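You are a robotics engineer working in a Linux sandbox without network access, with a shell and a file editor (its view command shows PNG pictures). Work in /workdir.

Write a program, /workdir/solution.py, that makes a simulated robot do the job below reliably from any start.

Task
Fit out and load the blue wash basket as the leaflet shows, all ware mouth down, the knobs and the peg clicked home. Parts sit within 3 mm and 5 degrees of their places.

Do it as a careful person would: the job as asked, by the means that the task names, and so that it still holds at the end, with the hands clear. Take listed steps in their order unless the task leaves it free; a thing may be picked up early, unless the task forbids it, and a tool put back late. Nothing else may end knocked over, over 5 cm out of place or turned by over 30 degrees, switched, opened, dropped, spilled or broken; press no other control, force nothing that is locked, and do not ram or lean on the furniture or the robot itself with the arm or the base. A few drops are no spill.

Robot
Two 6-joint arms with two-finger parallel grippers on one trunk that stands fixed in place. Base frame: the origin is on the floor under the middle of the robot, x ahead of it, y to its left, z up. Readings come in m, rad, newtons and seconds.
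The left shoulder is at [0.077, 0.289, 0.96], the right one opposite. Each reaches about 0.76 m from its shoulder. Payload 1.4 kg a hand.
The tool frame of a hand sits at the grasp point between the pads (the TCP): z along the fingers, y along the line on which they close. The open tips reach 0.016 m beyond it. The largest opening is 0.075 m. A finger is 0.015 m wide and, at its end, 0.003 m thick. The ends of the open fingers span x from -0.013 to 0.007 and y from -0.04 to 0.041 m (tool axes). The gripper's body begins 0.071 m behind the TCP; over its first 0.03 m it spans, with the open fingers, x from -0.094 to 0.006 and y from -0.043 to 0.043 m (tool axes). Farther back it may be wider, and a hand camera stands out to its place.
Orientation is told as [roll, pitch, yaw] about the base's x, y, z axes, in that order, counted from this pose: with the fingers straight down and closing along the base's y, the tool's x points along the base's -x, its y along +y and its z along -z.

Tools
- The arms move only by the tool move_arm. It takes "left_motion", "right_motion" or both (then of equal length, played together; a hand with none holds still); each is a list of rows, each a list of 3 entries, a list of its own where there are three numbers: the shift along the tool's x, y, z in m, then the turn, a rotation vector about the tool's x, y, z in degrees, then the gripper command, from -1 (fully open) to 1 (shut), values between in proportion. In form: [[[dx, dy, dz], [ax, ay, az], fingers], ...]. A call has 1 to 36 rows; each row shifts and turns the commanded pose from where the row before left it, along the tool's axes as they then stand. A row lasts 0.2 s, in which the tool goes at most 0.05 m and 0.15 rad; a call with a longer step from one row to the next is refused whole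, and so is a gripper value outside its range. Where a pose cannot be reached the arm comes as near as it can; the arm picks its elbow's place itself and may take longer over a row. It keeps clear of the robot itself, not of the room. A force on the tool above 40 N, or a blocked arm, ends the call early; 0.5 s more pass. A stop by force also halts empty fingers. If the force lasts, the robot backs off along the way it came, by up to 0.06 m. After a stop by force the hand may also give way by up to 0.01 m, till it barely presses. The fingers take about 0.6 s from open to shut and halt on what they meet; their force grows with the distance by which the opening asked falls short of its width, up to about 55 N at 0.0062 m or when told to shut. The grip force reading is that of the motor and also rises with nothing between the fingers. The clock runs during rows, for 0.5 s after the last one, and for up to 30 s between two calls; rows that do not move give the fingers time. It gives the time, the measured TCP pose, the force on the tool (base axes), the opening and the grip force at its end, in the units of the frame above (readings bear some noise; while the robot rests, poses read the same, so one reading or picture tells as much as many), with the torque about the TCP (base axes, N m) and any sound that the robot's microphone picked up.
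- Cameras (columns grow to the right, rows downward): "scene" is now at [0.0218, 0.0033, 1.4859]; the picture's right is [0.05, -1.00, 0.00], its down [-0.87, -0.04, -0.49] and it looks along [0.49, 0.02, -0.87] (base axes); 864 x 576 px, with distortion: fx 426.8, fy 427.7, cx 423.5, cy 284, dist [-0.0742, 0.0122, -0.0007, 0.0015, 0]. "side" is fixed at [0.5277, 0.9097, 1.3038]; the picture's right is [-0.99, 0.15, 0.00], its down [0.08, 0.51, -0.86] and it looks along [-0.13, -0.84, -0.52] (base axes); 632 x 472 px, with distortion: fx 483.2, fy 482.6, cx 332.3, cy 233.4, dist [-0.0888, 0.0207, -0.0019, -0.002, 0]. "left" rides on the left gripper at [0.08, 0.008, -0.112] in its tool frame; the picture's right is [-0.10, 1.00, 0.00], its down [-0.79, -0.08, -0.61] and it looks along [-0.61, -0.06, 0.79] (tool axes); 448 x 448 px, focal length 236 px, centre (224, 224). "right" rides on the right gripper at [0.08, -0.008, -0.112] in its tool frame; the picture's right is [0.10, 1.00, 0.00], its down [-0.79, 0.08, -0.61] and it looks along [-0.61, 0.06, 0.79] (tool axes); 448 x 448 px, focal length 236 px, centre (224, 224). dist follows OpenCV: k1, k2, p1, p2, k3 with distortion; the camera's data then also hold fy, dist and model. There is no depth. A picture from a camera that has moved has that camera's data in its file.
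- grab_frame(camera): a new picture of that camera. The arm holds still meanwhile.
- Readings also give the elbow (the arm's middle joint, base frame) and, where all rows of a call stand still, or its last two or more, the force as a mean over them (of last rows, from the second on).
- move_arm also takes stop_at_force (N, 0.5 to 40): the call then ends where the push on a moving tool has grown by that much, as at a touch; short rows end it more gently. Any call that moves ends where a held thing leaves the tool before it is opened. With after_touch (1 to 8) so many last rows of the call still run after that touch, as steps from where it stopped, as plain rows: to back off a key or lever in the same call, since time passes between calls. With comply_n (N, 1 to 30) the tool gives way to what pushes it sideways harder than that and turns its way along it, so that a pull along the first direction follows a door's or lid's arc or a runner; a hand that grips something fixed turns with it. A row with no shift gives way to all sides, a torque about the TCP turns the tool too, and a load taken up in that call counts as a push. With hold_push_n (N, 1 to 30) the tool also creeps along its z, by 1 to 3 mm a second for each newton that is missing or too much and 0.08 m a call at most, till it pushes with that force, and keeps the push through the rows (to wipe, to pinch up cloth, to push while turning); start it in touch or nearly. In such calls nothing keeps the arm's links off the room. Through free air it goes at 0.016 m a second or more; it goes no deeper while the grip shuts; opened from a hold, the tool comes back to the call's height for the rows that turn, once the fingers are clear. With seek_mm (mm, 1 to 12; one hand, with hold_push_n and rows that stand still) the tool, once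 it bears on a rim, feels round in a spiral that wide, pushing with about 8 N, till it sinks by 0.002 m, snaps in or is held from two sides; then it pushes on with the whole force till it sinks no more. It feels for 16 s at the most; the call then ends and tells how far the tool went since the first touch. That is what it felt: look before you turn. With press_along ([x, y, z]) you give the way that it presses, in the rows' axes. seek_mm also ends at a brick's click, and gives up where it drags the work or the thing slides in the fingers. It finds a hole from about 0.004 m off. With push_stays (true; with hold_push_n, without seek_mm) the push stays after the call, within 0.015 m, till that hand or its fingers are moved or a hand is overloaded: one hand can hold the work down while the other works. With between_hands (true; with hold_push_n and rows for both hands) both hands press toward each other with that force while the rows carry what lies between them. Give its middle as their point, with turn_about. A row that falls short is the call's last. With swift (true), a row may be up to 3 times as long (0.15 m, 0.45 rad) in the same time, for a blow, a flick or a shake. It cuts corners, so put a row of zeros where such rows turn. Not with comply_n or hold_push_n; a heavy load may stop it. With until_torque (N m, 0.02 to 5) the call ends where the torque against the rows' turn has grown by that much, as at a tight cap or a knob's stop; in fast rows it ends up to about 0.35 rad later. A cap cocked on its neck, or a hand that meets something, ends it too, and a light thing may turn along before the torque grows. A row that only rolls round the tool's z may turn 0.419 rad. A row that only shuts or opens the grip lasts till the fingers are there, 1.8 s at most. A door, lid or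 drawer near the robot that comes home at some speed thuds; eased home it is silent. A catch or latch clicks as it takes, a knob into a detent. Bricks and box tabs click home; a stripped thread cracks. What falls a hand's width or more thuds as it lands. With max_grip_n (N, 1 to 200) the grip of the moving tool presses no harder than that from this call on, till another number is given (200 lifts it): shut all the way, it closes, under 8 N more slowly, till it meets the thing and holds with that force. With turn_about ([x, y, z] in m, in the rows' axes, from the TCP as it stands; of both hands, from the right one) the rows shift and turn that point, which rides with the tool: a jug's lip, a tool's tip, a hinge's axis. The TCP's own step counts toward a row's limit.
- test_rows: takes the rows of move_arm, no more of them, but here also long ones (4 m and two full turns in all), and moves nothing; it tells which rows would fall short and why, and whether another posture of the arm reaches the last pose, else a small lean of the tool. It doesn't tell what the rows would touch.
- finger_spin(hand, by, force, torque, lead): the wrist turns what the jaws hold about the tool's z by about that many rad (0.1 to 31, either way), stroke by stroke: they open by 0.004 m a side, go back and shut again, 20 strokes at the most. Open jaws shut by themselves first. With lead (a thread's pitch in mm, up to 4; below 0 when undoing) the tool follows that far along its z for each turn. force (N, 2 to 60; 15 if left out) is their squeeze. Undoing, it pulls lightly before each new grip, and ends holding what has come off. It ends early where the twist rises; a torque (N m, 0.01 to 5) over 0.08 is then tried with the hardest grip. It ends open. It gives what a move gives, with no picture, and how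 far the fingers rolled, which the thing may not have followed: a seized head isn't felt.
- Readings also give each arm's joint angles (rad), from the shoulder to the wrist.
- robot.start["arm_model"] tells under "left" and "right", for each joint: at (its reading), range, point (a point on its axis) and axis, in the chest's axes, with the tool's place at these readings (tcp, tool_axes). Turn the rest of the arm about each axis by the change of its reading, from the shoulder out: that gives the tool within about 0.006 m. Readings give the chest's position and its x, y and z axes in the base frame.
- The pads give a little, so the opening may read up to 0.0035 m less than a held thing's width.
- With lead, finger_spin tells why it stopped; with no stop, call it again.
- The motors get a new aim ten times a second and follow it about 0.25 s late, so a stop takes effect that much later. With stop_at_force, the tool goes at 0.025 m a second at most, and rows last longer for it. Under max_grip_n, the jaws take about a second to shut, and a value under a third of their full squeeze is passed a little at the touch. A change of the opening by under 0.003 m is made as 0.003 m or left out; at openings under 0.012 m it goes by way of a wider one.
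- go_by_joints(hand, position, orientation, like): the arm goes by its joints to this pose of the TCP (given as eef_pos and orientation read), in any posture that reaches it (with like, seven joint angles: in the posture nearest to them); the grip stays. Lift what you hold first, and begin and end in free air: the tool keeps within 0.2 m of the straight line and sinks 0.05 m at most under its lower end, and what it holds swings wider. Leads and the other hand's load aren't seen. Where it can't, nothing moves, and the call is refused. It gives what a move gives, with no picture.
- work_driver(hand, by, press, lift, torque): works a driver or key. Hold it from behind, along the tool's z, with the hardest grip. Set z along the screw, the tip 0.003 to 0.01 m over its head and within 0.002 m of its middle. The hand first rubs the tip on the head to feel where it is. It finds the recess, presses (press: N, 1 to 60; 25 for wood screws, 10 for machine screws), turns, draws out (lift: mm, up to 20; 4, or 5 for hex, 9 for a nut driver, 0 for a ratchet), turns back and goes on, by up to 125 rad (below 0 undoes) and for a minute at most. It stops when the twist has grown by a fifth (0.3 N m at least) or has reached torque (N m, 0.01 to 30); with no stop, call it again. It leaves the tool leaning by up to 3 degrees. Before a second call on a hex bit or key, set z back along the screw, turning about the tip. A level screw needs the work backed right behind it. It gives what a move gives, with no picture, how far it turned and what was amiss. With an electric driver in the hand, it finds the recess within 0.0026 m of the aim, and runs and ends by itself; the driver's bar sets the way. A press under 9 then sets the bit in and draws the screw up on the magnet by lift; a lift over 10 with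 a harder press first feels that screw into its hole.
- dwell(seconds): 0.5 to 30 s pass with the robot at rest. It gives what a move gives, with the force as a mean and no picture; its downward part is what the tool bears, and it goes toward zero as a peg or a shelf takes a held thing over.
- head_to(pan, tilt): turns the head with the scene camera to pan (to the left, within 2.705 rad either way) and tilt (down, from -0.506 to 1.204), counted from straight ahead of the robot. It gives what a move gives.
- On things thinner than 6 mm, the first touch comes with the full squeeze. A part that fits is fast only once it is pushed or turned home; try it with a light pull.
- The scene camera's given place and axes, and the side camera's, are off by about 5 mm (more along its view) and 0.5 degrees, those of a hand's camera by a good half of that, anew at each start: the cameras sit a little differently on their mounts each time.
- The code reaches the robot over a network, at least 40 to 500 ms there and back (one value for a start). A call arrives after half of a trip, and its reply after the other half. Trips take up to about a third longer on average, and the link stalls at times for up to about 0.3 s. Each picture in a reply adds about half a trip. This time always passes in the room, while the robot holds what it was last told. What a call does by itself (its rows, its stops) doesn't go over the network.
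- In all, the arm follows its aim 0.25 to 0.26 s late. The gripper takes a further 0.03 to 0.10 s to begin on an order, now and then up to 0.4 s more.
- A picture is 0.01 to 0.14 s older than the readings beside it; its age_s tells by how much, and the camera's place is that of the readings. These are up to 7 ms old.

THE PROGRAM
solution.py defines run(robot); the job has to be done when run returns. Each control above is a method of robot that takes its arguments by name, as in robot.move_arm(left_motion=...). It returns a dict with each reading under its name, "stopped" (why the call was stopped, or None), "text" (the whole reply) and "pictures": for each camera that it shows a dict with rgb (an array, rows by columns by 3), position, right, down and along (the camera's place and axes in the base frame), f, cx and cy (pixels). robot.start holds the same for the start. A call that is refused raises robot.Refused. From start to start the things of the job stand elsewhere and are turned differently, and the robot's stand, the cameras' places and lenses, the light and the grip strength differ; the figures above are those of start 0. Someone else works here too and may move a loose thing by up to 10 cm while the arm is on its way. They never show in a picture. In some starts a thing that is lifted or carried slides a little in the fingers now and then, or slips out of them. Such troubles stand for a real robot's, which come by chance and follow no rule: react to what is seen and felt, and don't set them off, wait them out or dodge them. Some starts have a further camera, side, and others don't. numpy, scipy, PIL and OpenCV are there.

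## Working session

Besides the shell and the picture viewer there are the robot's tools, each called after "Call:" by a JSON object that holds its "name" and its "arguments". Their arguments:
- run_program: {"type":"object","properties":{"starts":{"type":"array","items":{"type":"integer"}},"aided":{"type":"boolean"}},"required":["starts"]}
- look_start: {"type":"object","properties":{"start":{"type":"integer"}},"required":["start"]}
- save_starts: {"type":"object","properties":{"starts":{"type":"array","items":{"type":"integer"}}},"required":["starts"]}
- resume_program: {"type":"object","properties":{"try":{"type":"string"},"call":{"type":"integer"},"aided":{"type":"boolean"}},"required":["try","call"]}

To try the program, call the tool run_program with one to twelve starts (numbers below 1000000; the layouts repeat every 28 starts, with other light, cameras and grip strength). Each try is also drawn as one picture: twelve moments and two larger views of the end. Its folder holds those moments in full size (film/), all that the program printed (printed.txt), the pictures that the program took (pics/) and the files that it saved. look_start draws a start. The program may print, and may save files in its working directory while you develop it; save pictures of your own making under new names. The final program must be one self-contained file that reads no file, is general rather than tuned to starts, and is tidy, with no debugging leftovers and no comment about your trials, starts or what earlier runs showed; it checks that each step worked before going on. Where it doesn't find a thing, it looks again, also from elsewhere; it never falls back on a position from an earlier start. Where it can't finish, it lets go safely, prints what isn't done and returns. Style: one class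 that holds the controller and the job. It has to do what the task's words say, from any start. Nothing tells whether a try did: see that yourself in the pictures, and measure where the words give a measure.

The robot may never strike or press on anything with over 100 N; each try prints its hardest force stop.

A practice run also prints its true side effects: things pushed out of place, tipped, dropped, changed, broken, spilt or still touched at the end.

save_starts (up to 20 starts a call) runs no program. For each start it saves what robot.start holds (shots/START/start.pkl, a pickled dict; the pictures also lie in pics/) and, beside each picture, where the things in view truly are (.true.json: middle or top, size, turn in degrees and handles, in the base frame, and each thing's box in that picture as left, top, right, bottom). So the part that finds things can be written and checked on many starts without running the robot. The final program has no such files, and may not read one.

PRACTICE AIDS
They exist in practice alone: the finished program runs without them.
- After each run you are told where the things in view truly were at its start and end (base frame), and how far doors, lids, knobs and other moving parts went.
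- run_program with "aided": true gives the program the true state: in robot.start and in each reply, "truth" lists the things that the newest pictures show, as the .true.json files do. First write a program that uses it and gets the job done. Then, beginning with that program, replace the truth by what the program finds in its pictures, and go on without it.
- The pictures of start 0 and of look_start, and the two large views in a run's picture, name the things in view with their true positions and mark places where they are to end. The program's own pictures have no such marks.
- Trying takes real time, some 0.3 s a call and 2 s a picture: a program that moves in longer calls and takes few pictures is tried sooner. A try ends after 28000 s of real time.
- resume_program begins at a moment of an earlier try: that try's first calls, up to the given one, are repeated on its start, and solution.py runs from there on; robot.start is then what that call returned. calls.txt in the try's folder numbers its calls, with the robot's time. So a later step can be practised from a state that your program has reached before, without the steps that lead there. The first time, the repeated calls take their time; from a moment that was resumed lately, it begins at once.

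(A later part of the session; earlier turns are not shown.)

```bash
cd /workdir && cat src/f_*.py src/g_*.py
```

```text
# ---------------------------------------------------------------- controller and job

FRICTION = rad([0.15, 0.85, 0.5, 0.4, 0.33, 0.35])
BACKLASH = rad([0.15, 0.04, 0.04, 0.03, 0.04, 0.1])
STIFFNESS = np.array([80, 80, 80, 11, 10, 10])
ARM_SPREAD = np.r_[rad([0.6, 0.6, 1.0, 3.0, 1.8, 2.2]), 0.012, 0.006, 0.004]
LOOK_NOISE, NO_DOUBT = doubt(0.0007, rad(0.15)), np.zeros((6, 6))
HOVER, ARM_GAP, BLOCKED = 0.05, 0.055, 100
POKES = np.vstack([np.zeros((2, 2)), 0.002 * circle(6)[:, :2], 0.004 * circle(10)[:, :2]])
PARKED = {hand: pose([0.22, 0.39 * s, 1.1], tool_axes(rad(30 * s), rad(30))) for hand, s in SIDE.items()}


class BasketLoader:
    """Drives both arms, keeps track of every part, and does the leaflet's steps in their order."""

    def __init__(self, robot):
        self.robot, self.reply = robot, robot.start
        self.arms = {}
        for hand in SIDE:
            read = self.read_pose(hand)
            self.arms[hand] = Record(
                command=read, q=inverse(hand, read), lag=np.array([-FRICTION, FRICTION]), play=np.zeros(6),
                synced=False, grip=-1.0, mount=CAMERA_IN_TOOL[hand], mounts=[], local=np.eye(4), looks=0, watching=None)
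        # The filter's state: each arm's joint offsets and shift, then the basket's x, y and turn.
        self.state = np.zeros(21)
        self.covariance = np.diag(np.r_[ARM_SPREAD, ARM_SPREAD, 0.002, 0.002, 0.006] ** 2)
        self.parts, self.trays, self.fixtures, self.bounds, self.mirages = [], [], [], [STAND], []
        self.numbers, self.clicks, self.arranged = count(), 0, None

    # ------------------------------------------------------------ where things are

    def read_pose(self, hand):
        turn = Rotation.from_euler("xyz", self.reply[hand + "_orientation"]).as_matrix()
        return pose(self.reply[hand + "_eef_pos"], turn @ FINGERS_DOWN)

    def errors(self, hand, state=None):
        own = (self.state if state is None else state)[0 if hand == "left" else 9:]
        return own[:6], own[6:9]

    def modelled_pose(self, hand, q, state=None):
        offsets, shift = self.errors(hand, state)
        return shifted(forward(hand, q - self.arms[hand].play + offsets), shift)

    def tool(self, hand):
        arm = self.arms[hand]
        return self.modelled_pose(hand, arm.q) @ arm.local

    def joints(self, hand, T):
        """The joint angles, as they would read, that put the tool truly at T; None when out of reach."""
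        offsets, shift = self.errors(hand)
        q = inverse(hand, shifted(T @ inv(self.arms[hand].local), -shift))
        return None if q is None else q - offsets

    def opening(self, hand):
        return self.reply[hand + "_grip_width"]

    def basket(self, state=None):
        x, y, turn = (self.state if state is None else state)[18:]
        return pose([x, y, TABLE], rz(turn))

    def frame(self, name):
        """A part's pose is kept in the frame of what carries it: the table, the basket or a hand."""
        return np.eye(4) if name == "table" else self.basket() if name == "basket" else self.tool(name)

    def pose_of(self, part):
        return self.frame(part.frame) @ part.T

    def over_basket(self, point):
        return np.abs(apply(inv(self.basket()), point)[:2]).max() < POST + 0.006

    def set_pose(self, part, T, frame=None):
        part.frame = frame or ("basket" if self.over_basket(T[:3, 3]) else "table")
        part.T = inv(self.frame(part.frame)) @ T

    def held(self, hand):
        return next((part for part in self.parts if part.frame == hand), None)

    def things(self, *but):
        return [(part.kind.form, self.pose_of(part)) for part in self.parts if part not in but]

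    def loose_things(self, *but):
        return [(part.kind.form, part.T) for part in self.parts if part.frame == "table" and part not in but]

    def standing(self, *but):
        """All that stands on the table or the trays."""
        return self.fixtures + [(BASKET, self.basket())] + self.things(*but)

    def obstacles(self, *but):
        return [TABLE_TOP] + self.bounds + self.trays + self.standing(*but)

    def support(self, point):
        """The height of the table, a tray or the basket's floor under the point."""
        probe = np.array([[*point[:2], TABLE + 0.004]])
        return TABLE + TRAY_TOP * (not self.trays or distance(probe, self.trays + [(BASKET, self.basket())])[0] < 0)

    # ------------------------------------------------------------ moving

    def take_joints(self, hand, q):
        arm = self.arms[hand]
        if q is not None:
            arm.play, arm.q = np.clip(arm.play + q - arm.q, -BACKLASH, BACKLASH), q

    def take_reply(self, reply):
        heard = reply["text"].lower().partition("heard")[2]
        self.reply, self.clicks = reply, self.clicks + ("snap" in heard or "click" in heard)
        for hand in SIDE:
            self.take_joints(hand, inverse(hand, self.read_pose(hand)))

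    def sync(self, hand):
        """Gives the arm an absolute aim where it stands, so that its commanded pose is known."""
        arm, place = self.arms[hand], self.read_pose(hand)
        with suppress(self.robot.Refused):
            self.take_reply(self.robot.go_by_joints(
                hand=hand, position=self.reply[hand + "_eef_pos"], orientation=self.reply[hand + "_orientation"],
                like=self.reply[hand + "_joint angles"]))
            arm.command, arm.synced = place, True

    def send(self, hand, commands, **options):
        """Plays a list of commanded poses, one or more rows each. Tells whether all were played."""
        arm, rows, last = self.arms[hand], [], self.arms[hand].command
        for T in commands:
            step = to_vector(inv(last) @ T)
            n = int(max(np.linalg.norm(step[:3]) / 0.048, np.linalg.norm(step[3:]) / 0.145)) + 1
            for i in range(n):
                shift = to_pose(step * i / n)[:3, :3].T @ step[:3] / n
                rows.append([shift.tolist(), np.degrees(step[3:] / n).tolist(), float(arm.grip)])
            last = T
        for i in range(0, len(rows), 36):
            self.take_reply(self.robot.move_arm(**{hand + "_motion": rows[i:i + 36]}, **options))
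            if self.reply["stopped"] or "out of reach" in self.reply["text"]:
                arm.command, arm.synced = self.read_pose(hand), False
                self.arms[OTHER[hand]].synced &= not self.reply["stopped"]
                return False
        arm.command = last
        return True

    def make_way(self, hand):
        """Parks the other hand if it has just kept this one from moving. Tells whether it did."""
        crowded = "the other arm" in self.reply["text"] and not self.held(OTHER[hand])
        if crowded:
            self.park(OTHER[hand])
        return crowded

    def drive(self, hand, path, rest=1, free=True):
        """Follows a path of joint angles, leading each joint by its friction, which it learns in free air."""
        arm = self.arms[hand]
        start, before = arm.q, arm.q - arm.play
        aim = inverse(hand, arm.command)
        aim, way, commands = start.copy() if aim is None else aim, np.zeros(6), []
        for q in path:
            moves = np.abs(q - before) > rad(0.04)
            way[moves] = np.sign(q - before)[moves]
            before = np.where(moves, q, before)
            aim = np.where(way == 0, aim, q + way * BACKLASH + np.where(way > 0, arm.lag[1], arm.lag[0]))
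            commands.append(forward(hand, np.clip(aim, JOINT_LOW, JOINT_HIGH)))
        played = self.send(hand, commands + commands[-1:] * rest)
        if played and free and arm.synced and np.linalg.norm(self.reply[hand + "_wrist_force"]) < 4:
            for j in np.flatnonzero(way):
                side, gain = int(way[j] > 0), 0.35 if abs(arm.q[j] - start[j]) < rad(6) else 0.15
                change = gain * np.clip(aim[j] - arm.q[j] - arm.lag[side, j], -FRICTION[j], FRICTION[j])
                arm.lag[side, j] += change
                arm.lag[1 - side, j] += 0.4 * change
            arm.lag = np.clip(arm.lag, [-2 * FRICTION, -0.2 * FRICTION], [0.2 * FRICTION, 2 * FRICTION])
        return played

    def glide(self, hand, T, speed=0.012, **options):
        """Moves the tool straight to T, by speed metres a row, easing in at the end."""
        now = self.tool(hand)
        step = to_vector(inv(now) @ T)
        n = int(max(np.linalg.norm(step[:3]) / speed, np.linalg.norm(step[3:]) / (6 * speed)) + 0.8)
        shares = [*np.arange(1, n) / n, 1 - 0.3 / n, 1] if n else [1]
        path = [self.joints(hand, now @ to_pose(step * share)) for share in shares]
        if any(q is None for q in path) or np.minimum(path[-1] - JOINT_LOW, JOINT_HIGH - path[-1]).min() < 0:
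            return False
        return self.drive(hand, path, **options) or self.make_way(hand) and self.drive(hand, path[-2:], **options)

    def settle(self, hand, T, points, within):
        """Glides to T, and again till these points of the tool lie that near to where they belong."""
        for _ in range(4):
            if not self.glide(hand, T):
                return False
            off = np.linalg.norm((apply(self.tool(hand), points) - apply(T, points))[:, :2], axis=1).max()
            if off < within:
                break
        return off < within + 0.004

    def creep(self, hand, T, point):
        """Lets the tool down to T in small steps, steering a point of it back onto its plumb line after each.

        It stops early where the tool no longer follows, because it rests on something.
        """
        arm, behind = self.arms[hand], 0
        for _ in range(16):
            tool = self.tool(hand)
            off = apply(T, point) - apply(tool, point)
            if off[2] > -0.0005 or behind > 0.0024:
                break
            turn, pivot = rz(0.6 * yaw_of(T @ inv(tool))), apply(arm.command, point)
            down = 0.002 if np.linalg.norm(off[:2]) < 0.0009 else 0.0012
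            if not self.send(hand, [pose(pivot + [*0.7 * off[:2], -down], turn) @ shifted(arm.command, -pivot)] * 2):
                return False
            behind = max(0, behind + down + (self.tool(hand) - tool)[2, 3])
        return True

    def push(self, hand, poses, point, forces):
        """Leads the tool through the poses, a row each, while a point of it bears on something with those forces."""
        path = []
        for T, force in zip(poses, forces):
            q = self.joints(hand, T)
            if q is None:
                return False
            places = np.array([apply(forward(hand, q + 1e-4 * e), point) for e in np.eye(7, 6)])
            path.append(q + (places[:6] - places[6]) @ force / 1e-4 / STIFFNESS)
        return self.drive(hand, path, free=False)

    def press(self, hand, T, point, forces):
        return self.push(hand, [T] * len(forces), point, np.outer(forces, -UP))

    def route(self, hand, T):
        """The joint path to T that goes up as far as the things on the way need, across, and down."""
        arm, part = self.arms[hand], self.held(hand)
        ends, goal, routes = (self.tool(hand), T), self.joints(hand, T), []
        for level in np.arange(min(end[2, 3] for end in ends), 1.14, 0.02):
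            vias = [self.raised(hand, end, level - end[2, 3]) if level > end[2, 3] else end for end in ends]
            vias = [None if via is None else self.joints(hand, via) for via in vias]
            if goal is None or any(q is None for q in vias):
                continue
            across = [self.modelled_pose(hand, q) for q in [vias[0]] + joint_path(*vias)]
            spheres = self.spheres(hand, across, self.opening(hand), part)
            room, apart = gaps(spheres, self.obstacles(part)).min(), sphere_gaps(spheres, self.other_arm(hand)).min()
            routes.append(Record(room=min(room, 0.018), apart=apart, path=(
                joint_path(arm.q, vias[0], 0.07) + joint_path(*vias) + joint_path(vias[1], goal, 0.06))))
            if room >= 0.018:
                break
        return max(routes, key=lambda route: route.room, default=None)

    def travel(self, hand, T):
        """Goes to T through free air, after the other hand has made way if it has to and can."""
        arm, parking = self.arms[hand], T is PARKED[hand]
        arm.local, arm.watching = np.eye(4), None
        for _ in range(2):
            if not arm.synced:
                self.sync(hand)
            route = self.route(hand, T)
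            if route is None:
                return False
            if route.apart < ARM_GAP and not parking:
                if self.held(OTHER[hand]):
                    return False
                self.park(OTHER[hand])
            if self.drive(hand, route.path):
                return True
            if parking or not self.make_way(hand):
                break
        return False

    def park(self, hand):
        for _ in range(2):
            if np.linalg.norm(self.tool(hand)[:3, 3] - PARKED[hand][:3, 3]) > 0.05:
                self.travel(hand, PARKED[hand])

    def set_fingers(self, hand, opening, **options):
        arm = self.arms[hand]
        grip, arm.grip = arm.grip, np.clip(1 - 2 * opening / FULL_OPENING, -1, 1)
        if options or grip != arm.grip:
            self.send(hand, [arm.command], **options)

    # ------------------------------------------------------------ planning

    def posture_cost(self, hand, T):
        """How awkward the arm's posture is with the tool at T; infinite when it cannot be had."""
        q = self.joints(hand, T)
        if q is None:
            return np.inf
        margins = np.minimum(q - JOINT_LOW, JOINT_HIGH - q)
        if margins.min() < 0.06 or q[2] < 0.44:
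            return np.inf
        return (3 * max(0, 1 - margins.min() / 0.3) ** 2 + 3 * max(0, (0.9 - q[2]) / 0.4) ** 2
                + 0.25 * q[5] ** 2 + 0.6 * (q[4] - np.pi / 2) ** 2)

    def raised(self, hand, T, height, slant=0.8):
        """T lifted by that height and drawn toward the shoulder as far as the reach needs, or None."""
        inward = unit(np.array([0.06 - T[0, 3], 0.3 * SIDE[hand] - T[1, 3], 0]))
        for pull in np.arange(0, slant * height + 1e-6, 0.003):
            lifted = shifted(T, height * UP + pull * inward)
            if self.posture_cost(hand, lifted) < np.inf:
                return lifted
        return None

    def spheres(self, hand, poses, opening, part=None):
        """For each tool pose, spheres that stand for the hand, the wrist and the part that the hand holds."""
        own, (offsets, shift), spheres = hand_spheres(hand, opening), self.errors(hand), []
        if part:
            own = np.vstack([own, np.c_[apply(part.T, part.kind.surface), np.zeros(len(part.kind.surface))]])
        for T in poses:
            q = self.joints(hand, T)
            arm = np.zeros((4, 4)) if q is None else arm_spheres(hand, q + offsets) + [*shift, 0]
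            spheres.append(np.vstack([np.c_[apply(T, own[:, :3]), own[:, 3]], arm]))
        return np.array(spheres)

    def other_arm(self, hand):
        other = OTHER[hand]
        return self.spheres(other, [self.tool(other)], self.opening(other))[0]

    def holds(self, hand, part, T, way, slant, leaning=False):
        """The cost of the best way to hold the part at T with a (grasp, width), and that way's spin.

        The hand comes from above, with at most that slant. A way in which it would touch something costs over BLOCKED.
        With leaning, the part may lean as far as still lets it right itself when it is let go.
        """
        kind, (G, width), ways = part.kind, way, []
        spins = kind.leaning if leaning else kind.spins
        tools = T @ spins @ G
        usable = (tools[:, 2, 2] < -0.4) & (np.abs(tools[:, 2, 1]) < 0.17 + abs(T[2, 2]) * np.hypot(*T[:2, 2]))
        for spin, tool in zip(spins[usable], tools[usable]):
            lean = np.arccos(min(1, -tool[2, 2]))
            cost = self.posture_cost(hand, tool) + (lean / rad(27 + 23 * slant)) ** 2 + 3 * tool[2, 1] ** 2
            top = self.raised(hand, tool, HOVER, slant) if cost < np.inf else None
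            if top is not None:
                cost += 0.3 * self.posture_cost(hand, top) + 6 * max(0, tool[2, 0] - 0.15) + 18 * (1 - spin[2, 2])
                ways.append((cost, spin, tool, top))
        if not ways:
            return np.inf, None
        solids = self.bounds + self.standing(part)
        parked = self.spheres(OTHER[hand], [PARKED[OTHER[hand]]], FULL_OPENING)[0, FINGER_SPHERES:]
        poses = [X for _, _, tool, top in ways for X in (tool, shifted(tool, (top - tool)[:3, 3] / 2))]
        spheres = self.spheres(hand, poses, width + kind.leeway)
        room, spare, above = (gaps(spheres, group).reshape(-1, 2).min(1)
                              for group in (solids, self.loose_things(part), [TABLE_TOP] + self.trays))
        apart = sphere_gaps(spheres[1::2, FINGER_SPHERES:] + [0, 0, 0.04, 0], parked) - ARM_GAP
        body = gaps(spheres[::2, FINGER_SPHERES:], [TABLE_TOP, (kind.form, T)] + self.trays + solids)
        room = np.min([room, spare - 0.003, body - 0.003, apart], axis=0)
        costs = ([way[0] for way in ways] + 5 * np.maximum(0, 1 - room / 0.012) ** 2
                 + 4 * np.maximum(0, 0.5 - above / 0.004) + BLOCKED * ((room < 0) | (above < -0.006)))
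        return costs.min(), ways[costs.argmin()][1]

    def stroke(self, hand, held):
        """The cost and the tool's poses of the best sweep against the holder that swings a peg, held so, into line."""
        tilt, top, choices = grip_tilt(inv(held)), self.fixtures[0][1][:3, 3] + HOLDER_TOP * UP, []
        for lean in range(10, 51, 8):
            first, last = tilt - lean, max(BEST_TILT - lean, -22)
            if last + 5 < first <= 56:
                arc = [stroke_point(slope) for slope in rad(np.linspace(first, last, 9))]
                sweep = np.array([pose(head, tool_axes(np.pi, rad(lean))) @ pose(-held[:3, 3])
                                  for head in [arc[0] + [-0.008, 0, 0], arc[0] + [-0.003, 0, 0]] + arc])
                cost = abs(lean - BEST_TILT) / 25 + (max(0, first) / 36) ** 3
                for path in (pose(top, rz(heading)) @ sweep for heading in rad(np.arange(0, 360, 15))):
                    choices.append((cost + self.posture_cost(hand, path[0]), path))
        solids, best = self.obstacles(*self.of_kind(PEG)), (np.inf, None)
        for cost, path in sorted(choices, key=lambda choice: choice[0]):
            if cost >= best[0]:
                break
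            poses = [shifted(path[0], 0.03 * UP), path[0], path[-1], path[-1] @ pose([0.012, 0, 0])]
            if sum(self.posture_cost(hand, T) for T in poses) < np.inf:
                spheres = self.spheres(hand, poses[:3], 0.02)
                cost += 5 * max(0, 1 - gaps(spheres, self.loose_things(*self.of_kind(PEG))).min() / 0.025) ** 2
                if cost < best[0] and gaps(spheres, solids).min() > 0.005:
                    best = (cost, path)
        return best

    def endings(self, part, place):
        """For each hand and grasp, the cost of seating the part with it, as holds gives it."""
        ways = []
        for hand, (G, width) in product(SIDE, part.kind.grasps):
            if part.kind not in PUSH_FITS or PUSH_TILTS[0] < grip_tilt(G) < PUSH_TILTS[1]:
                ways.append(self.holds(hand, part, self.basket() @ place, (G, width), 0.05))
            elif part.kind is PEG:
                ways.append((max(self.stroke(hand, pose(turn=ry(slip)) @ inv(G))[0] for slip in (-0.08, 0.08)) + 2, None))
            else:
                ways.append((np.inf, None))
        return ways

    def stages(self, part):
        """Free places where the part can be set down, to be taken up again in another way."""
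        kind, now = part.kind, self.pose_of(part)
        lying = [rz(a) @ ry(np.pi / 2) for a in rad(np.arange(0, 360, 30))]
        if not kind.round:
            return []
        if kind is PEG:
            return [self.basket() @ pose([x, y, FLOOR + resting_height(kind, turn)], turn)
                    for x, y in ((0, 0), (0.03, -0.02), (0, 0.03)) for turn in lying]
        solids, places = self.obstacles(part), []
        if kind in WARE and now[2, 2] > 0.8:
            cells = [self.basket() @ pose([x, y, FLOOR + kind.below]) for x in (-CELL, 0, CELL) for y in (-CELL, 0, CELL)]
            places = [T for T in cells if distance(T[None, :3, 3], self.things(part))[0] > 0.027]
        turns = lying if now[2, 2] < -0.8 else [np.eye(3)]
        size, spots = np.linalg.norm(kind.corners[:, :2 if now[2, 2] > 0.8 else 3], axis=1).max(), []
        for x in np.arange(-0.205, 0.1, 0.02):
            for y in np.arange(-0.09, 0.5, 0.02):
                middle = apply(self.trays[0][1], [x, y, 0])
                middle[2] = self.support(middle)
                ring = middle + circle(12) * (size + 0.008)
                room = distance(np.vstack([ring + 0.011 * UP, ring + 0.03 * UP, ring - 0.004 * UP]), solids).reshape(3, -1)
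                if (room[:2].min() > 0.0105 and room[2].max() < 0 and np.linalg.norm((middle - now[:3, 3])[:2]) > 0.02
                        and not self.over_basket(middle)):
                    spots.append(middle)
        between, near = (spread_out(sorted(spots, key=lambda p: np.hypot(p[0] - 0.33, p[1] - y)), 0.05)[:5]
                         for y in (0, np.copysign(0.3, now[1, 3])))
        for spot in spread_out(between + near, 0.03):
            places += [pose(spot + resting_height(kind, turn) * UP, turn) for turn in turns]
        return places

    def may_lean(self, part, stage):
        """Tells whether a fallen part may be stood up at the stage by letting it go aslant."""
        return part.fallen and stage[2, 2] > 0.9

    def plan(self, parts, place):
        """The cheapest next move that brings one of the parts to the place, at once or by way of a stage."""
        def table(part, T, slant=0.05, leaning=False, after=None):
            ways = enumerate(product(SIDE, kind.grasps))
            return [self.holds(hand, part, T, G, slant, leaning) if after is None or after[way][0] < BLOCKED
                    else (np.inf, None) for way, (hand, G) in ways]

        def leg(begin, end):
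            costs = [a[0] + b[0] for a, b in zip(begin, end)]
            return min(costs), int(np.argmin(costs))

        kind, moves = parts[0].kind, []
        for part in parts:
            part.fallen = self.pose_of(part)[2, 2] < 0.8
            begin = [(cost + 3 * part.tried.count(way), spin) for way, (cost, spin)
                     in enumerate(table(part, self.pose_of(part), 0.05 if part.frame == "basket" else 0.35))]
            end = self.endings(part, place)
            moves.append((*leg(begin, end), part, begin, end, None))
        if min(move[0] for move in moves) > (25 if kind is PEG else 7):
            _, _, part, begin, end, _ = min(moves, key=lambda move: min(way[0] for way in move[3]))
            for T in self.stages(part) if part.stagings < 3 else []:
                cost, way = leg(begin, table(part, T, leaning=self.may_lean(part, T), after=begin))
                if cost < BLOCKED:
                    moves.append((cost + leg(table(part, T, after=end), end)[0] + 2, way, part, begin, end, T))
        cost, way, part, begin, _, stage = min(moves, key=lambda move: move[0])
        if cost > BLOCKED:
            return None
        G, width = kind.grasps[way % len(kind.grasps)]
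        return Record(part=part, hand=list(SIDE)[way // len(kind.grasps)], grip=begin[way][1] @ G, width=width, way=way,
                      target=Record(frame="basket", T=place, place=place) if stage is None else self.stage_at(stage),
                      spin=np.eye(4), cost=cost)

    def stage_at(self, T):
        stage = Record(place=None)
        self.set_pose(stage, T)
        return stage
```

```bash
cd /workdir && cat src/h_*.py
```

```text
    # ------------------------------------------------------------ looking

    def look(self, hand):
        """A picture from a hand, placed by the calibrated arm, with the fingers masked out."""
        arm = self.arms[hand]
        view = make_view(self.robot.grab_frame(camera=hand)["pictures"][hand])
        self.take_joints(hand, inverse(hand, view.T @ inv(CAMERA_IN_TOOL[hand])))
        view.valid[300:] = 0
        view.T, fingers = arm.mount, finger_hulls(self.opening(hand))
        if len(arm.mounts) < 7 and self.opening(hand) > 0.07:
            fit = fit_edges(view, contrast(view, "dark"), lambda T: outline(view, fingers, T, 3),
                            np.eye(4), doubt(0.006, 1e-5), [24, 16, 10, 5, 3, 2], strong=8)
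            if fit.score > 0.5:
                arm.mounts.append(arm.mount[:3, 3] - fit.T[:3, 3])
                view.T = arm.mount = pose(np.median(arm.mounts, axis=0), arm.mount[:3, :3])
        view = without(view, fingers, np.eye(4), 2)
        view.T, view.hand, other = self.tool(hand) @ arm.mount, hand, OTHER[hand]
        view = without(view, finger_hulls(self.opening(other)), self.tool(other), 2)
        return without_spheres(view, self.other_arm(hand)[FINGER_SPHERES:])

    def watch(self, hand, part):
        """A picture of a part at the basket from aside, by the hand that is idle; None if the basket is not made out."""
        arm, point = self.arms[hand], self.pose_of(part)[:3, 3]
        if arm.watching is not None and np.linalg.norm(point - arm.watching) < 0.05:
            view = self.look(hand)
        else:
            self.set_fingers(hand, FULL_OPENING)
            view = self.look_at(hand, 0.6 * point + 0.4 * self.basket()[:3, 3], 0.26 if part.kind.round else 0.31,
                                0, 22, part, aside=True)
            arm.watching = point
        fit = self.match_basket(view)
        if fit is None:
            arm.watching = None
            return None
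        if np.linalg.norm((fit.T - self.basket())[:3, 3]) > 0.012 and self.sight_basket(view):
            fit.T = self.basket()
        view.T = self.basket() @ inv(fit.T) @ view.T
        return view

    def look_at(self, hand, point, away, yaw=0.0, tilt=0.0, part=None, aside=False):
        """Brings a hand's camera to a clear view of the point, as near to the wished one as it can, and looks.

        A view from aside leaves the other hand where it is, and crosses that hand's line of sight.
        """
        azimuth, choices, other = np.arctan2(point[1] - 0.3 * SIDE[hand], point[0] - 0.06), [], OTHER[hand]
        screens = self.standing(part) + [(hand_shape(self.opening(other)), self.tool(other))]
        sight = unit(point - (self.tool(other) @ self.arms[other].mount)[:3, 3])
        for more_yaw, lean, farther in product((0, 20, -20, 45, -45, 70, -70, 95, -95), (-10, 0, 10, 20, 30, 38),
                                               (1, 1.2, 1.5, 2)):
            turn = tool_axes(azimuth + rad(yaw + more_yaw), rad(lean))
            eye = point - turn @ [-0.39, 0, 0.92] * away * farther
            T = pose(eye - turn @ self.arms[hand].mount[:3, 3], turn)
            cost = 0.4 * self.posture_cost(hand, T) + abs(more_yaw) / 30 + abs(lean - tilt) / 15 + 4 * (farther - 1)
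            if part and cost < np.inf:
                cost += 8 * hidden(eye, apply(self.pose_of(part), part.kind.surface) + 0.003 * UP, screens).mean()
            choices.append((cost + aside * 4 * (sight @ unit(point - eye)) ** 2, T))

        def clear(T):
            spheres = self.spheres(hand, [T], self.opening(hand), self.held(hand))
            return (gaps(spheres, self.obstacles(self.held(hand)))[0] > (0.02 if self.arms[hand].looks > 1 else 0.04)
                    and (not aside or sphere_gaps(spheres, self.other_arm(hand))[0] > ARM_GAP + 0.02))

        for T in islice((T for cost, T in sorted(choices, key=lambda choice: choice[0]) if cost < np.inf and clear(T)), 6):
            if self.travel(hand, T) or self.reply["stopped"]:
                break
        return self.look(hand)

    def match_basket(self, view):
        """The basket's fit in a hand's view, or None."""
        B, solids = self.basket(), self.things()
        fit = fit_basket(view, B, doubt(0.004, 0.012), solids)
        if self.arms[view.hand].looks < 2 or fit.rim < 0.45 or fit.stray > 0.004:
            other = fit_basket(view, B, doubt(0.02, 0.08), solids, coarse=True)
            fit = other if other.score + other.rim - 9 * other.stray > fit.score + fit.rim - 9 * fit.stray + 0.05 else fit
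        view.doubt = np.linalg.inv(fit.information + np.linalg.inv(doubt(0.004, 0.012)))
        return fit if fit.score + fit.rim > 0.55 and fit.rim > 0.25 and fit.count > 30 and fit.stray < 0.012 else None

    def sight_basket(self, view):
        """Fits the basket in a hand's view and updates the arm's calibration and the basket's place by it."""
        hand, B, fit = view.hand, self.basket(), self.match_basket(view)
        arm = self.arms[hand]
        if fit is None:
            return False
        jump = to_vector(inv(B) @ fit.T)[[0, 1, 5]]
        if arm.looks > 3 or arm.looks and np.linalg.norm(jump[:2]) > 0.015:
            self.covariance[18:, 18:] += np.diag(np.square([0.0002, 0.0002, 0.001]) + 0.3 * jump[[1, 0, 2]] ** 2 + 0.3 * jump**2)
        seen = inv(self.tool(hand)) @ fit.T

        def misfit(state):
            return to_vector(inv(self.modelled_pose(hand, arm.q, state)) @ self.basket(state) @ inv(seen))

        noise = moved_doubt(np.linalg.inv(fit.information + np.eye(6)), seen) + LOOK_NOISE
        state = self.state
        for _ in range(3):
            error = misfit(state)
            H = np.array([misfit(state + 1e-5 * e) - error for e in np.eye(21)]).T / 1e-5
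            gain = self.covariance @ H.T @ np.linalg.inv(H @ self.covariance @ H.T + noise)
            state = self.state - gain @ (error + H @ (self.state - state))
        self.state, self.covariance = state, self.covariance - gain @ H @ self.covariance
        arm.local = to_pose(LOOK_NOISE @ np.linalg.solve(noise, misfit(state)))
        arm.looks += 1
        view.T = self.tool(hand) @ arm.mount
        return True

    def sight_part(self, view, part, more_doubt, arm_doubt=NO_DOUBT):
        """Fits a part near where it is thought to be, and corrects its pose, and that of an arm that holds it, by that."""
        T, noise = self.pose_of(part), arm_doubt
        if part.frame not in ("table", view.hand):
            noise = noise + moved_doubt(view.doubt, inv(T) @ self.basket()) + doubt(0.0004, 0.002)
        if part.frame == view.hand and part.kind in DIVIDERS:
            loose = NO_DOUBT
        elif part.frame in SIDE:
            loose = doubt([0.006, 0.0005, 0.006], [0.01, 0.12, 0.01], part.T)
        elif part.frame == "basket" and part.kind not in WARE:
            loose = doubt([0.001, 0.001, 0.006], [0.01, 0.08, 0.01])
        else:
            loose = doubt([0.012, 0.012, 0], [0, 0, 0.12], T)
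        fit = track_part(view, part.kind, T, part.covariance + more_doubt + noise, loose, self.standing(part))
        if fit.score < 0.35:
            return False
        pull, own = np.linalg.solve(fit.prior, to_vector(inv(T) @ fit.T)), fit.prior - noise
        step = own @ pull
        part.T = part.T @ to_pose(step)
        part.covariance = own - own @ np.linalg.solve(fit.prior + np.linalg.inv(fit.information + np.eye(6)), own)
        if part.frame in SIDE:
            part.covariance += doubt(0.4 * np.linalg.norm(step[:3]), 0.3 * np.linalg.norm(step[3:]))
            self.arms[part.frame].local = self.arms[part.frame].local @ part.T @ to_pose(arm_doubt @ pull) @ inv(part.T)
        return True

    def refit_held(self, view, part, tilts):
        """Finds which of those tilts a part has swung to in the fingers."""
        tool, fits = self.tool(part.frame), []
        for tilt in tilts:
            held = pose(part.T[:3, 3], ry(rad(tilt - grip_tilt(inv(part.T)))) @ part.T[:3, :3])
            fits.append(fit_part(view, part.kind, tool @ held, doubt([0.002, 0.0005, 0.002], [0.02, 0.1, 0.02], held), 11,
                                 self.standing(part)))
        best = max(fits, key=lambda fit: fit.score * np.sqrt(fit.count))
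        _say('   R', [(round(grip_tilt(inv(f.T) @ self.tool(part.frame))), float(round(f.score, 2)), int(f.count)) for f in fits])
        part.T, part.covariance = inv(tool) @ best.T, best.covariance + doubt(0.0005, 0.02)
        _say('  swung', round(grip_tilt(inv(part.T))), part.T[:3, 3] * 1e3)

    def scene_views(self):
        """Views of the table from the head, with both hands out of the way."""
        for hand in SIDE:
            self.park(hand)
        for pan, tilt in ((0.1, 1.0), (-0.3, 0.95), (0.45, 0.95)):
            self.robot.head_to(pan=pan, tilt=tilt)
            yield make_view(self.robot.grab_frame(camera="scene")["pictures"]["scene"])

    def hand_views(self):
        """Views of the table from the hands, for what the head cannot see."""
        for hand, x, y in (("right", -0.15, 0), ("right", 0.03, -0.05), ("right", -0.08, 0.22), ("left", -0.08, 0.28),
                           ("left", -0.1, 0.55), ("left", 0.05, 0.55)):
            yield self.look_at(hand, apply(self.trays[0][1], [x, y, 0]), 0.3)

    def on_table(self, points):
        if not self.trays:
            return (np.abs(points[..., 0] - self.basket()[0, 3]) < 0.27) & (np.abs(points[..., 1] - 0.08) < 0.6)
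        x, y = (points - self.trays[0][1][:3, 3])[..., :2].T
        return (x > -0.265) & (x < np.where(y > 0.45, 0.2, 0.125)) & (y > -0.27) & (y < 0.85)

    def collect(self, view, kind, allowed, fallen=False):
        """Adds the parts of that kind that are missed and show in the view. Tells whether all are known now."""
        def unseen(points):
            return allowed(points) & (distance(points, [(KNOB.form, T) for T in self.mirages]) > 0.01)

        while len(self.of_kind(kind)) < len(kind.places):
            fits = find_part(view, kind, self.support, unseen, self.standing(), fallen)
            if not fits or fits[0].rank < (0.33 if kind is KNOB else 0.15):
                return False
            T = fits[0].T
            part = Record(number=next(self.numbers), kind=kind, place=None, stagings=0, tried=[], clicked=False, fallen=False,
                          examined=not fallen and kind is not KNOB)
            self.set_pose(part, self.at_rest(part, T) if part.examined else T)
            part.covariance = doubt([0.005, 0.005, 0.001], [0.003, 0.003, 0.03], T)
            self.parts.append(part)
        return True

    def at_rest(self, part, T):
        """The pose T made level, and set on the surface under it."""
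        return pose([*T[:2, 3], self.support(T[:3, 3]) + resting_height(part.kind, np.eye(3))], rz(yaw_of(T)))

    def of_kind(self, kind):
        return [part for part in self.parts if part.kind is kind]

    def survey(self):
        """Finds the basket, the parts and the trays that these stand on."""
        def by_the_ware(points):
            return np.linalg.norm(points[:, :2] - np.mean([T[:2, 3] for T in ware], axis=0), axis=1) < 0.145

        B = None
        for view in self.scene_views():
            B = find_basket(view) if B is None else B
            if B is None:
                continue
            self.state[18:] = [*B[:2, 3], yaw_of(B)]
            found = [self.collect(view, kind, self.on_table) for kind in (TASTING_CUP, MILK_POT, *DIVIDERS, GRID)]
            ware = [self.pose_of(part) for part in self.parts if part.kind in WARE]
            if len(ware) >= 4:
                found.append(self.collect(view, SAUCE_POT, by_the_ware))
                self.place_trays()
                found += [self.collect(view, KNOB, self.on_table), self.collect(view, PEG, self.on_table, True)]
                if all(found):
                    break
        return len(self.trays) == 2

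    def place_trays(self):
        """The ware stands in three rows of three on its tray, and the dividers side by side in their rack."""
        ware = np.array([self.pose_of(part)[:3, 3] for part in self.parts if part.kind in WARE])
        steps = (ware[:, None] - ware).reshape(-1, 3)
        steps = steps[np.abs(np.linalg.norm(steps, axis=1) - WARE_PITCH) < 0.012]
        turn = rz(np.median(wrap(np.arctan2(steps[:, 1], steps[:, 0]), np.pi / 2)) if len(steps) else 0)
        middle = turn @ np.median(ware @ turn, axis=0)
        self.trays = [(WARE_TRAY, pose([*middle[:2], TABLE], turn))]
        self.bounds = [STAND, (BACKDROP, pose([*middle[:2], TABLE]))]
        plates = [self.pose_of(part) for part in self.parts if part.kind in DIVIDERS]
        if plates:
            turn = rz(np.median([wrap(yaw_of(T) + np.pi / 2, np.pi) for T in plates]))
            self.trays.append((RACK_TRAY, pose([*np.mean([T[:2, 3] for T in plates], axis=0), TABLE], turn)))
        self.fixtures = [(PEG_HOLDER, self.trays[0][1] @ pose(HOLDER_PLACE))] + [(RAILS, T) for _, T in self.trays[1:]]

    def locate_holder(self):
        top = shifted(self.fixtures[0][1], HOLDER_TOP * UP)
        clearness, middle = find_ring(self.look_at("right", top[:3, 3], 0.17), top, 0.014)
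        _say(' holder', clearness, (middle - top[:3, 3]) * 1e3)
        if clearness > 20:
            self.fixtures[0] = (PEG_HOLDER, pose(middle - HOLDER_TOP * UP))

    def search(self, kind):
        """Looks for the missed parts of that kind, from the head and then from the hands."""
        return any(self.collect(view, kind, self.on_table, fallen=True)
                   for view in chain(self.scene_views(), self.hand_views()))

    def find_basket_again(self, hand):
        """Looks for the basket after it was not where it was thought to be."""
        for view in self.scene_views():
            B = find_basket(view, self.basket())
            if B is not None:
                self.move_basket_estimate(B)
                if self.sight_basket(self.look_at(OTHER[hand] if self.held(hand) else hand, B[:3, 3], 0.27)):
                    return True
        return False

    def move_basket_estimate(self, B):
        self.state[18:] = [*B[:2, 3], yaw_of(B)]
        self.covariance[18:, 18:] += np.diag(np.square([0.01, 0.01, 0.05]))

    def calibrate(self, hand):
        """Learns how an arm's readings are off, from views of the basket in different postures."""
        self.set_fingers(hand, FULL_OPENING)
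        for yaw, tilt in ((0, 15), (60, 0), (-60, 10), (0, -5), (0, 32), (30, 10), (-30, 20)):
            view = self.look_at(hand, self.basket()[:3, 3] + 0.02 * UP, 0.27, yaw, tilt)
            if not self.sight_basket(view):
                self.find_basket_again(hand)
            if self.arms[hand].looks >= 5:
                return True
        return self.arms[hand].looks >= 3

    def align_with_head(self, hand):
        """Shifts a freshly calibrated arm's frame onto the head's, in case the basket was moved meanwhile."""
        B = find_basket(next(self.scene_views()), self.basket())
        shift = np.zeros(2) if B is None else (B - self.basket())[:2, 3]
        if np.linalg.norm(shift) > 0.006:
            self.errors(hand)[1][:2] += shift
            self.state[18:20] += shift
            self.calibrate(hand)

    def examine(self, part):
        """Looks at a part from two sides to settle where and how it lies. Forgets it if it is not there."""
        kind, point = part.kind, self.pose_of(part)[:3, 3]
        hand = "left" if point[1] > 0.03 else "right"
        self.set_fingers(hand, FULL_OPENING)
        away = 0.14 + 2 * np.abs(kind.corners).max() ** 1.2
        views = [self.look_at(hand, point, away, yaw, 0, part) for yaw in (-40, 40)]
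        solids, best = self.standing(part), (0.9, None)
        for first, second in (views, views[::-1]):
            fits = find_part(first, kind, self.support, lambda points: np.linalg.norm(points - point, axis=1) < 0.06,
                             solids, fallen=True)
            for fit in fits + [fit_part(first, kind, self.pose_of(part), doubt(0.004, 0.1), 11, solids)]:
                other = fit_part(second, kind, fit.T, fit.covariance + 3 * LOOK_NOISE, 11, solids)
                fit = fit_part(first, kind, other.T, other.covariance + 3 * LOOK_NOISE, 5, solids)
                score = (fit.score * colour_share(first, kind, fit) + other.score * colour_share(second, kind, other)
                         + 0.04 * (other.T[2, 2] > 0.85 and kind is not PEG))
                best = (score, other) if score > best[0] else best
        if best[1] is None:
            self.parts.remove(part)
            self.mirages += [pose(point)] * (not part.tried)
            return False
        T, part.covariance, part.examined = best[1].T, best[1].covariance, True
        if T[2, 2] > 0.98 and abs(self.at_rest(part, T)[2, 3] - T[2, 3]) < 0.005:
            T = self.at_rest(part, T)
            part.covariance = doubt([0.002, 0.002, 0.0005], [0.008, 0.008, 0.02])
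        self.set_pose(part, T)
        for view, other in product(views, self.neighbours(part, 0.13)):
            self.sight_part(view, other, doubt([0.003, 0.003, 0], 0, other.T))
        return True

    def neighbours(self, part, within):
        return [other for other in self.parts if other.frame == "table" and other.examined and other is not part
                and np.linalg.norm((other.T - self.pose_of(part))[:3, 3]) < within]
```

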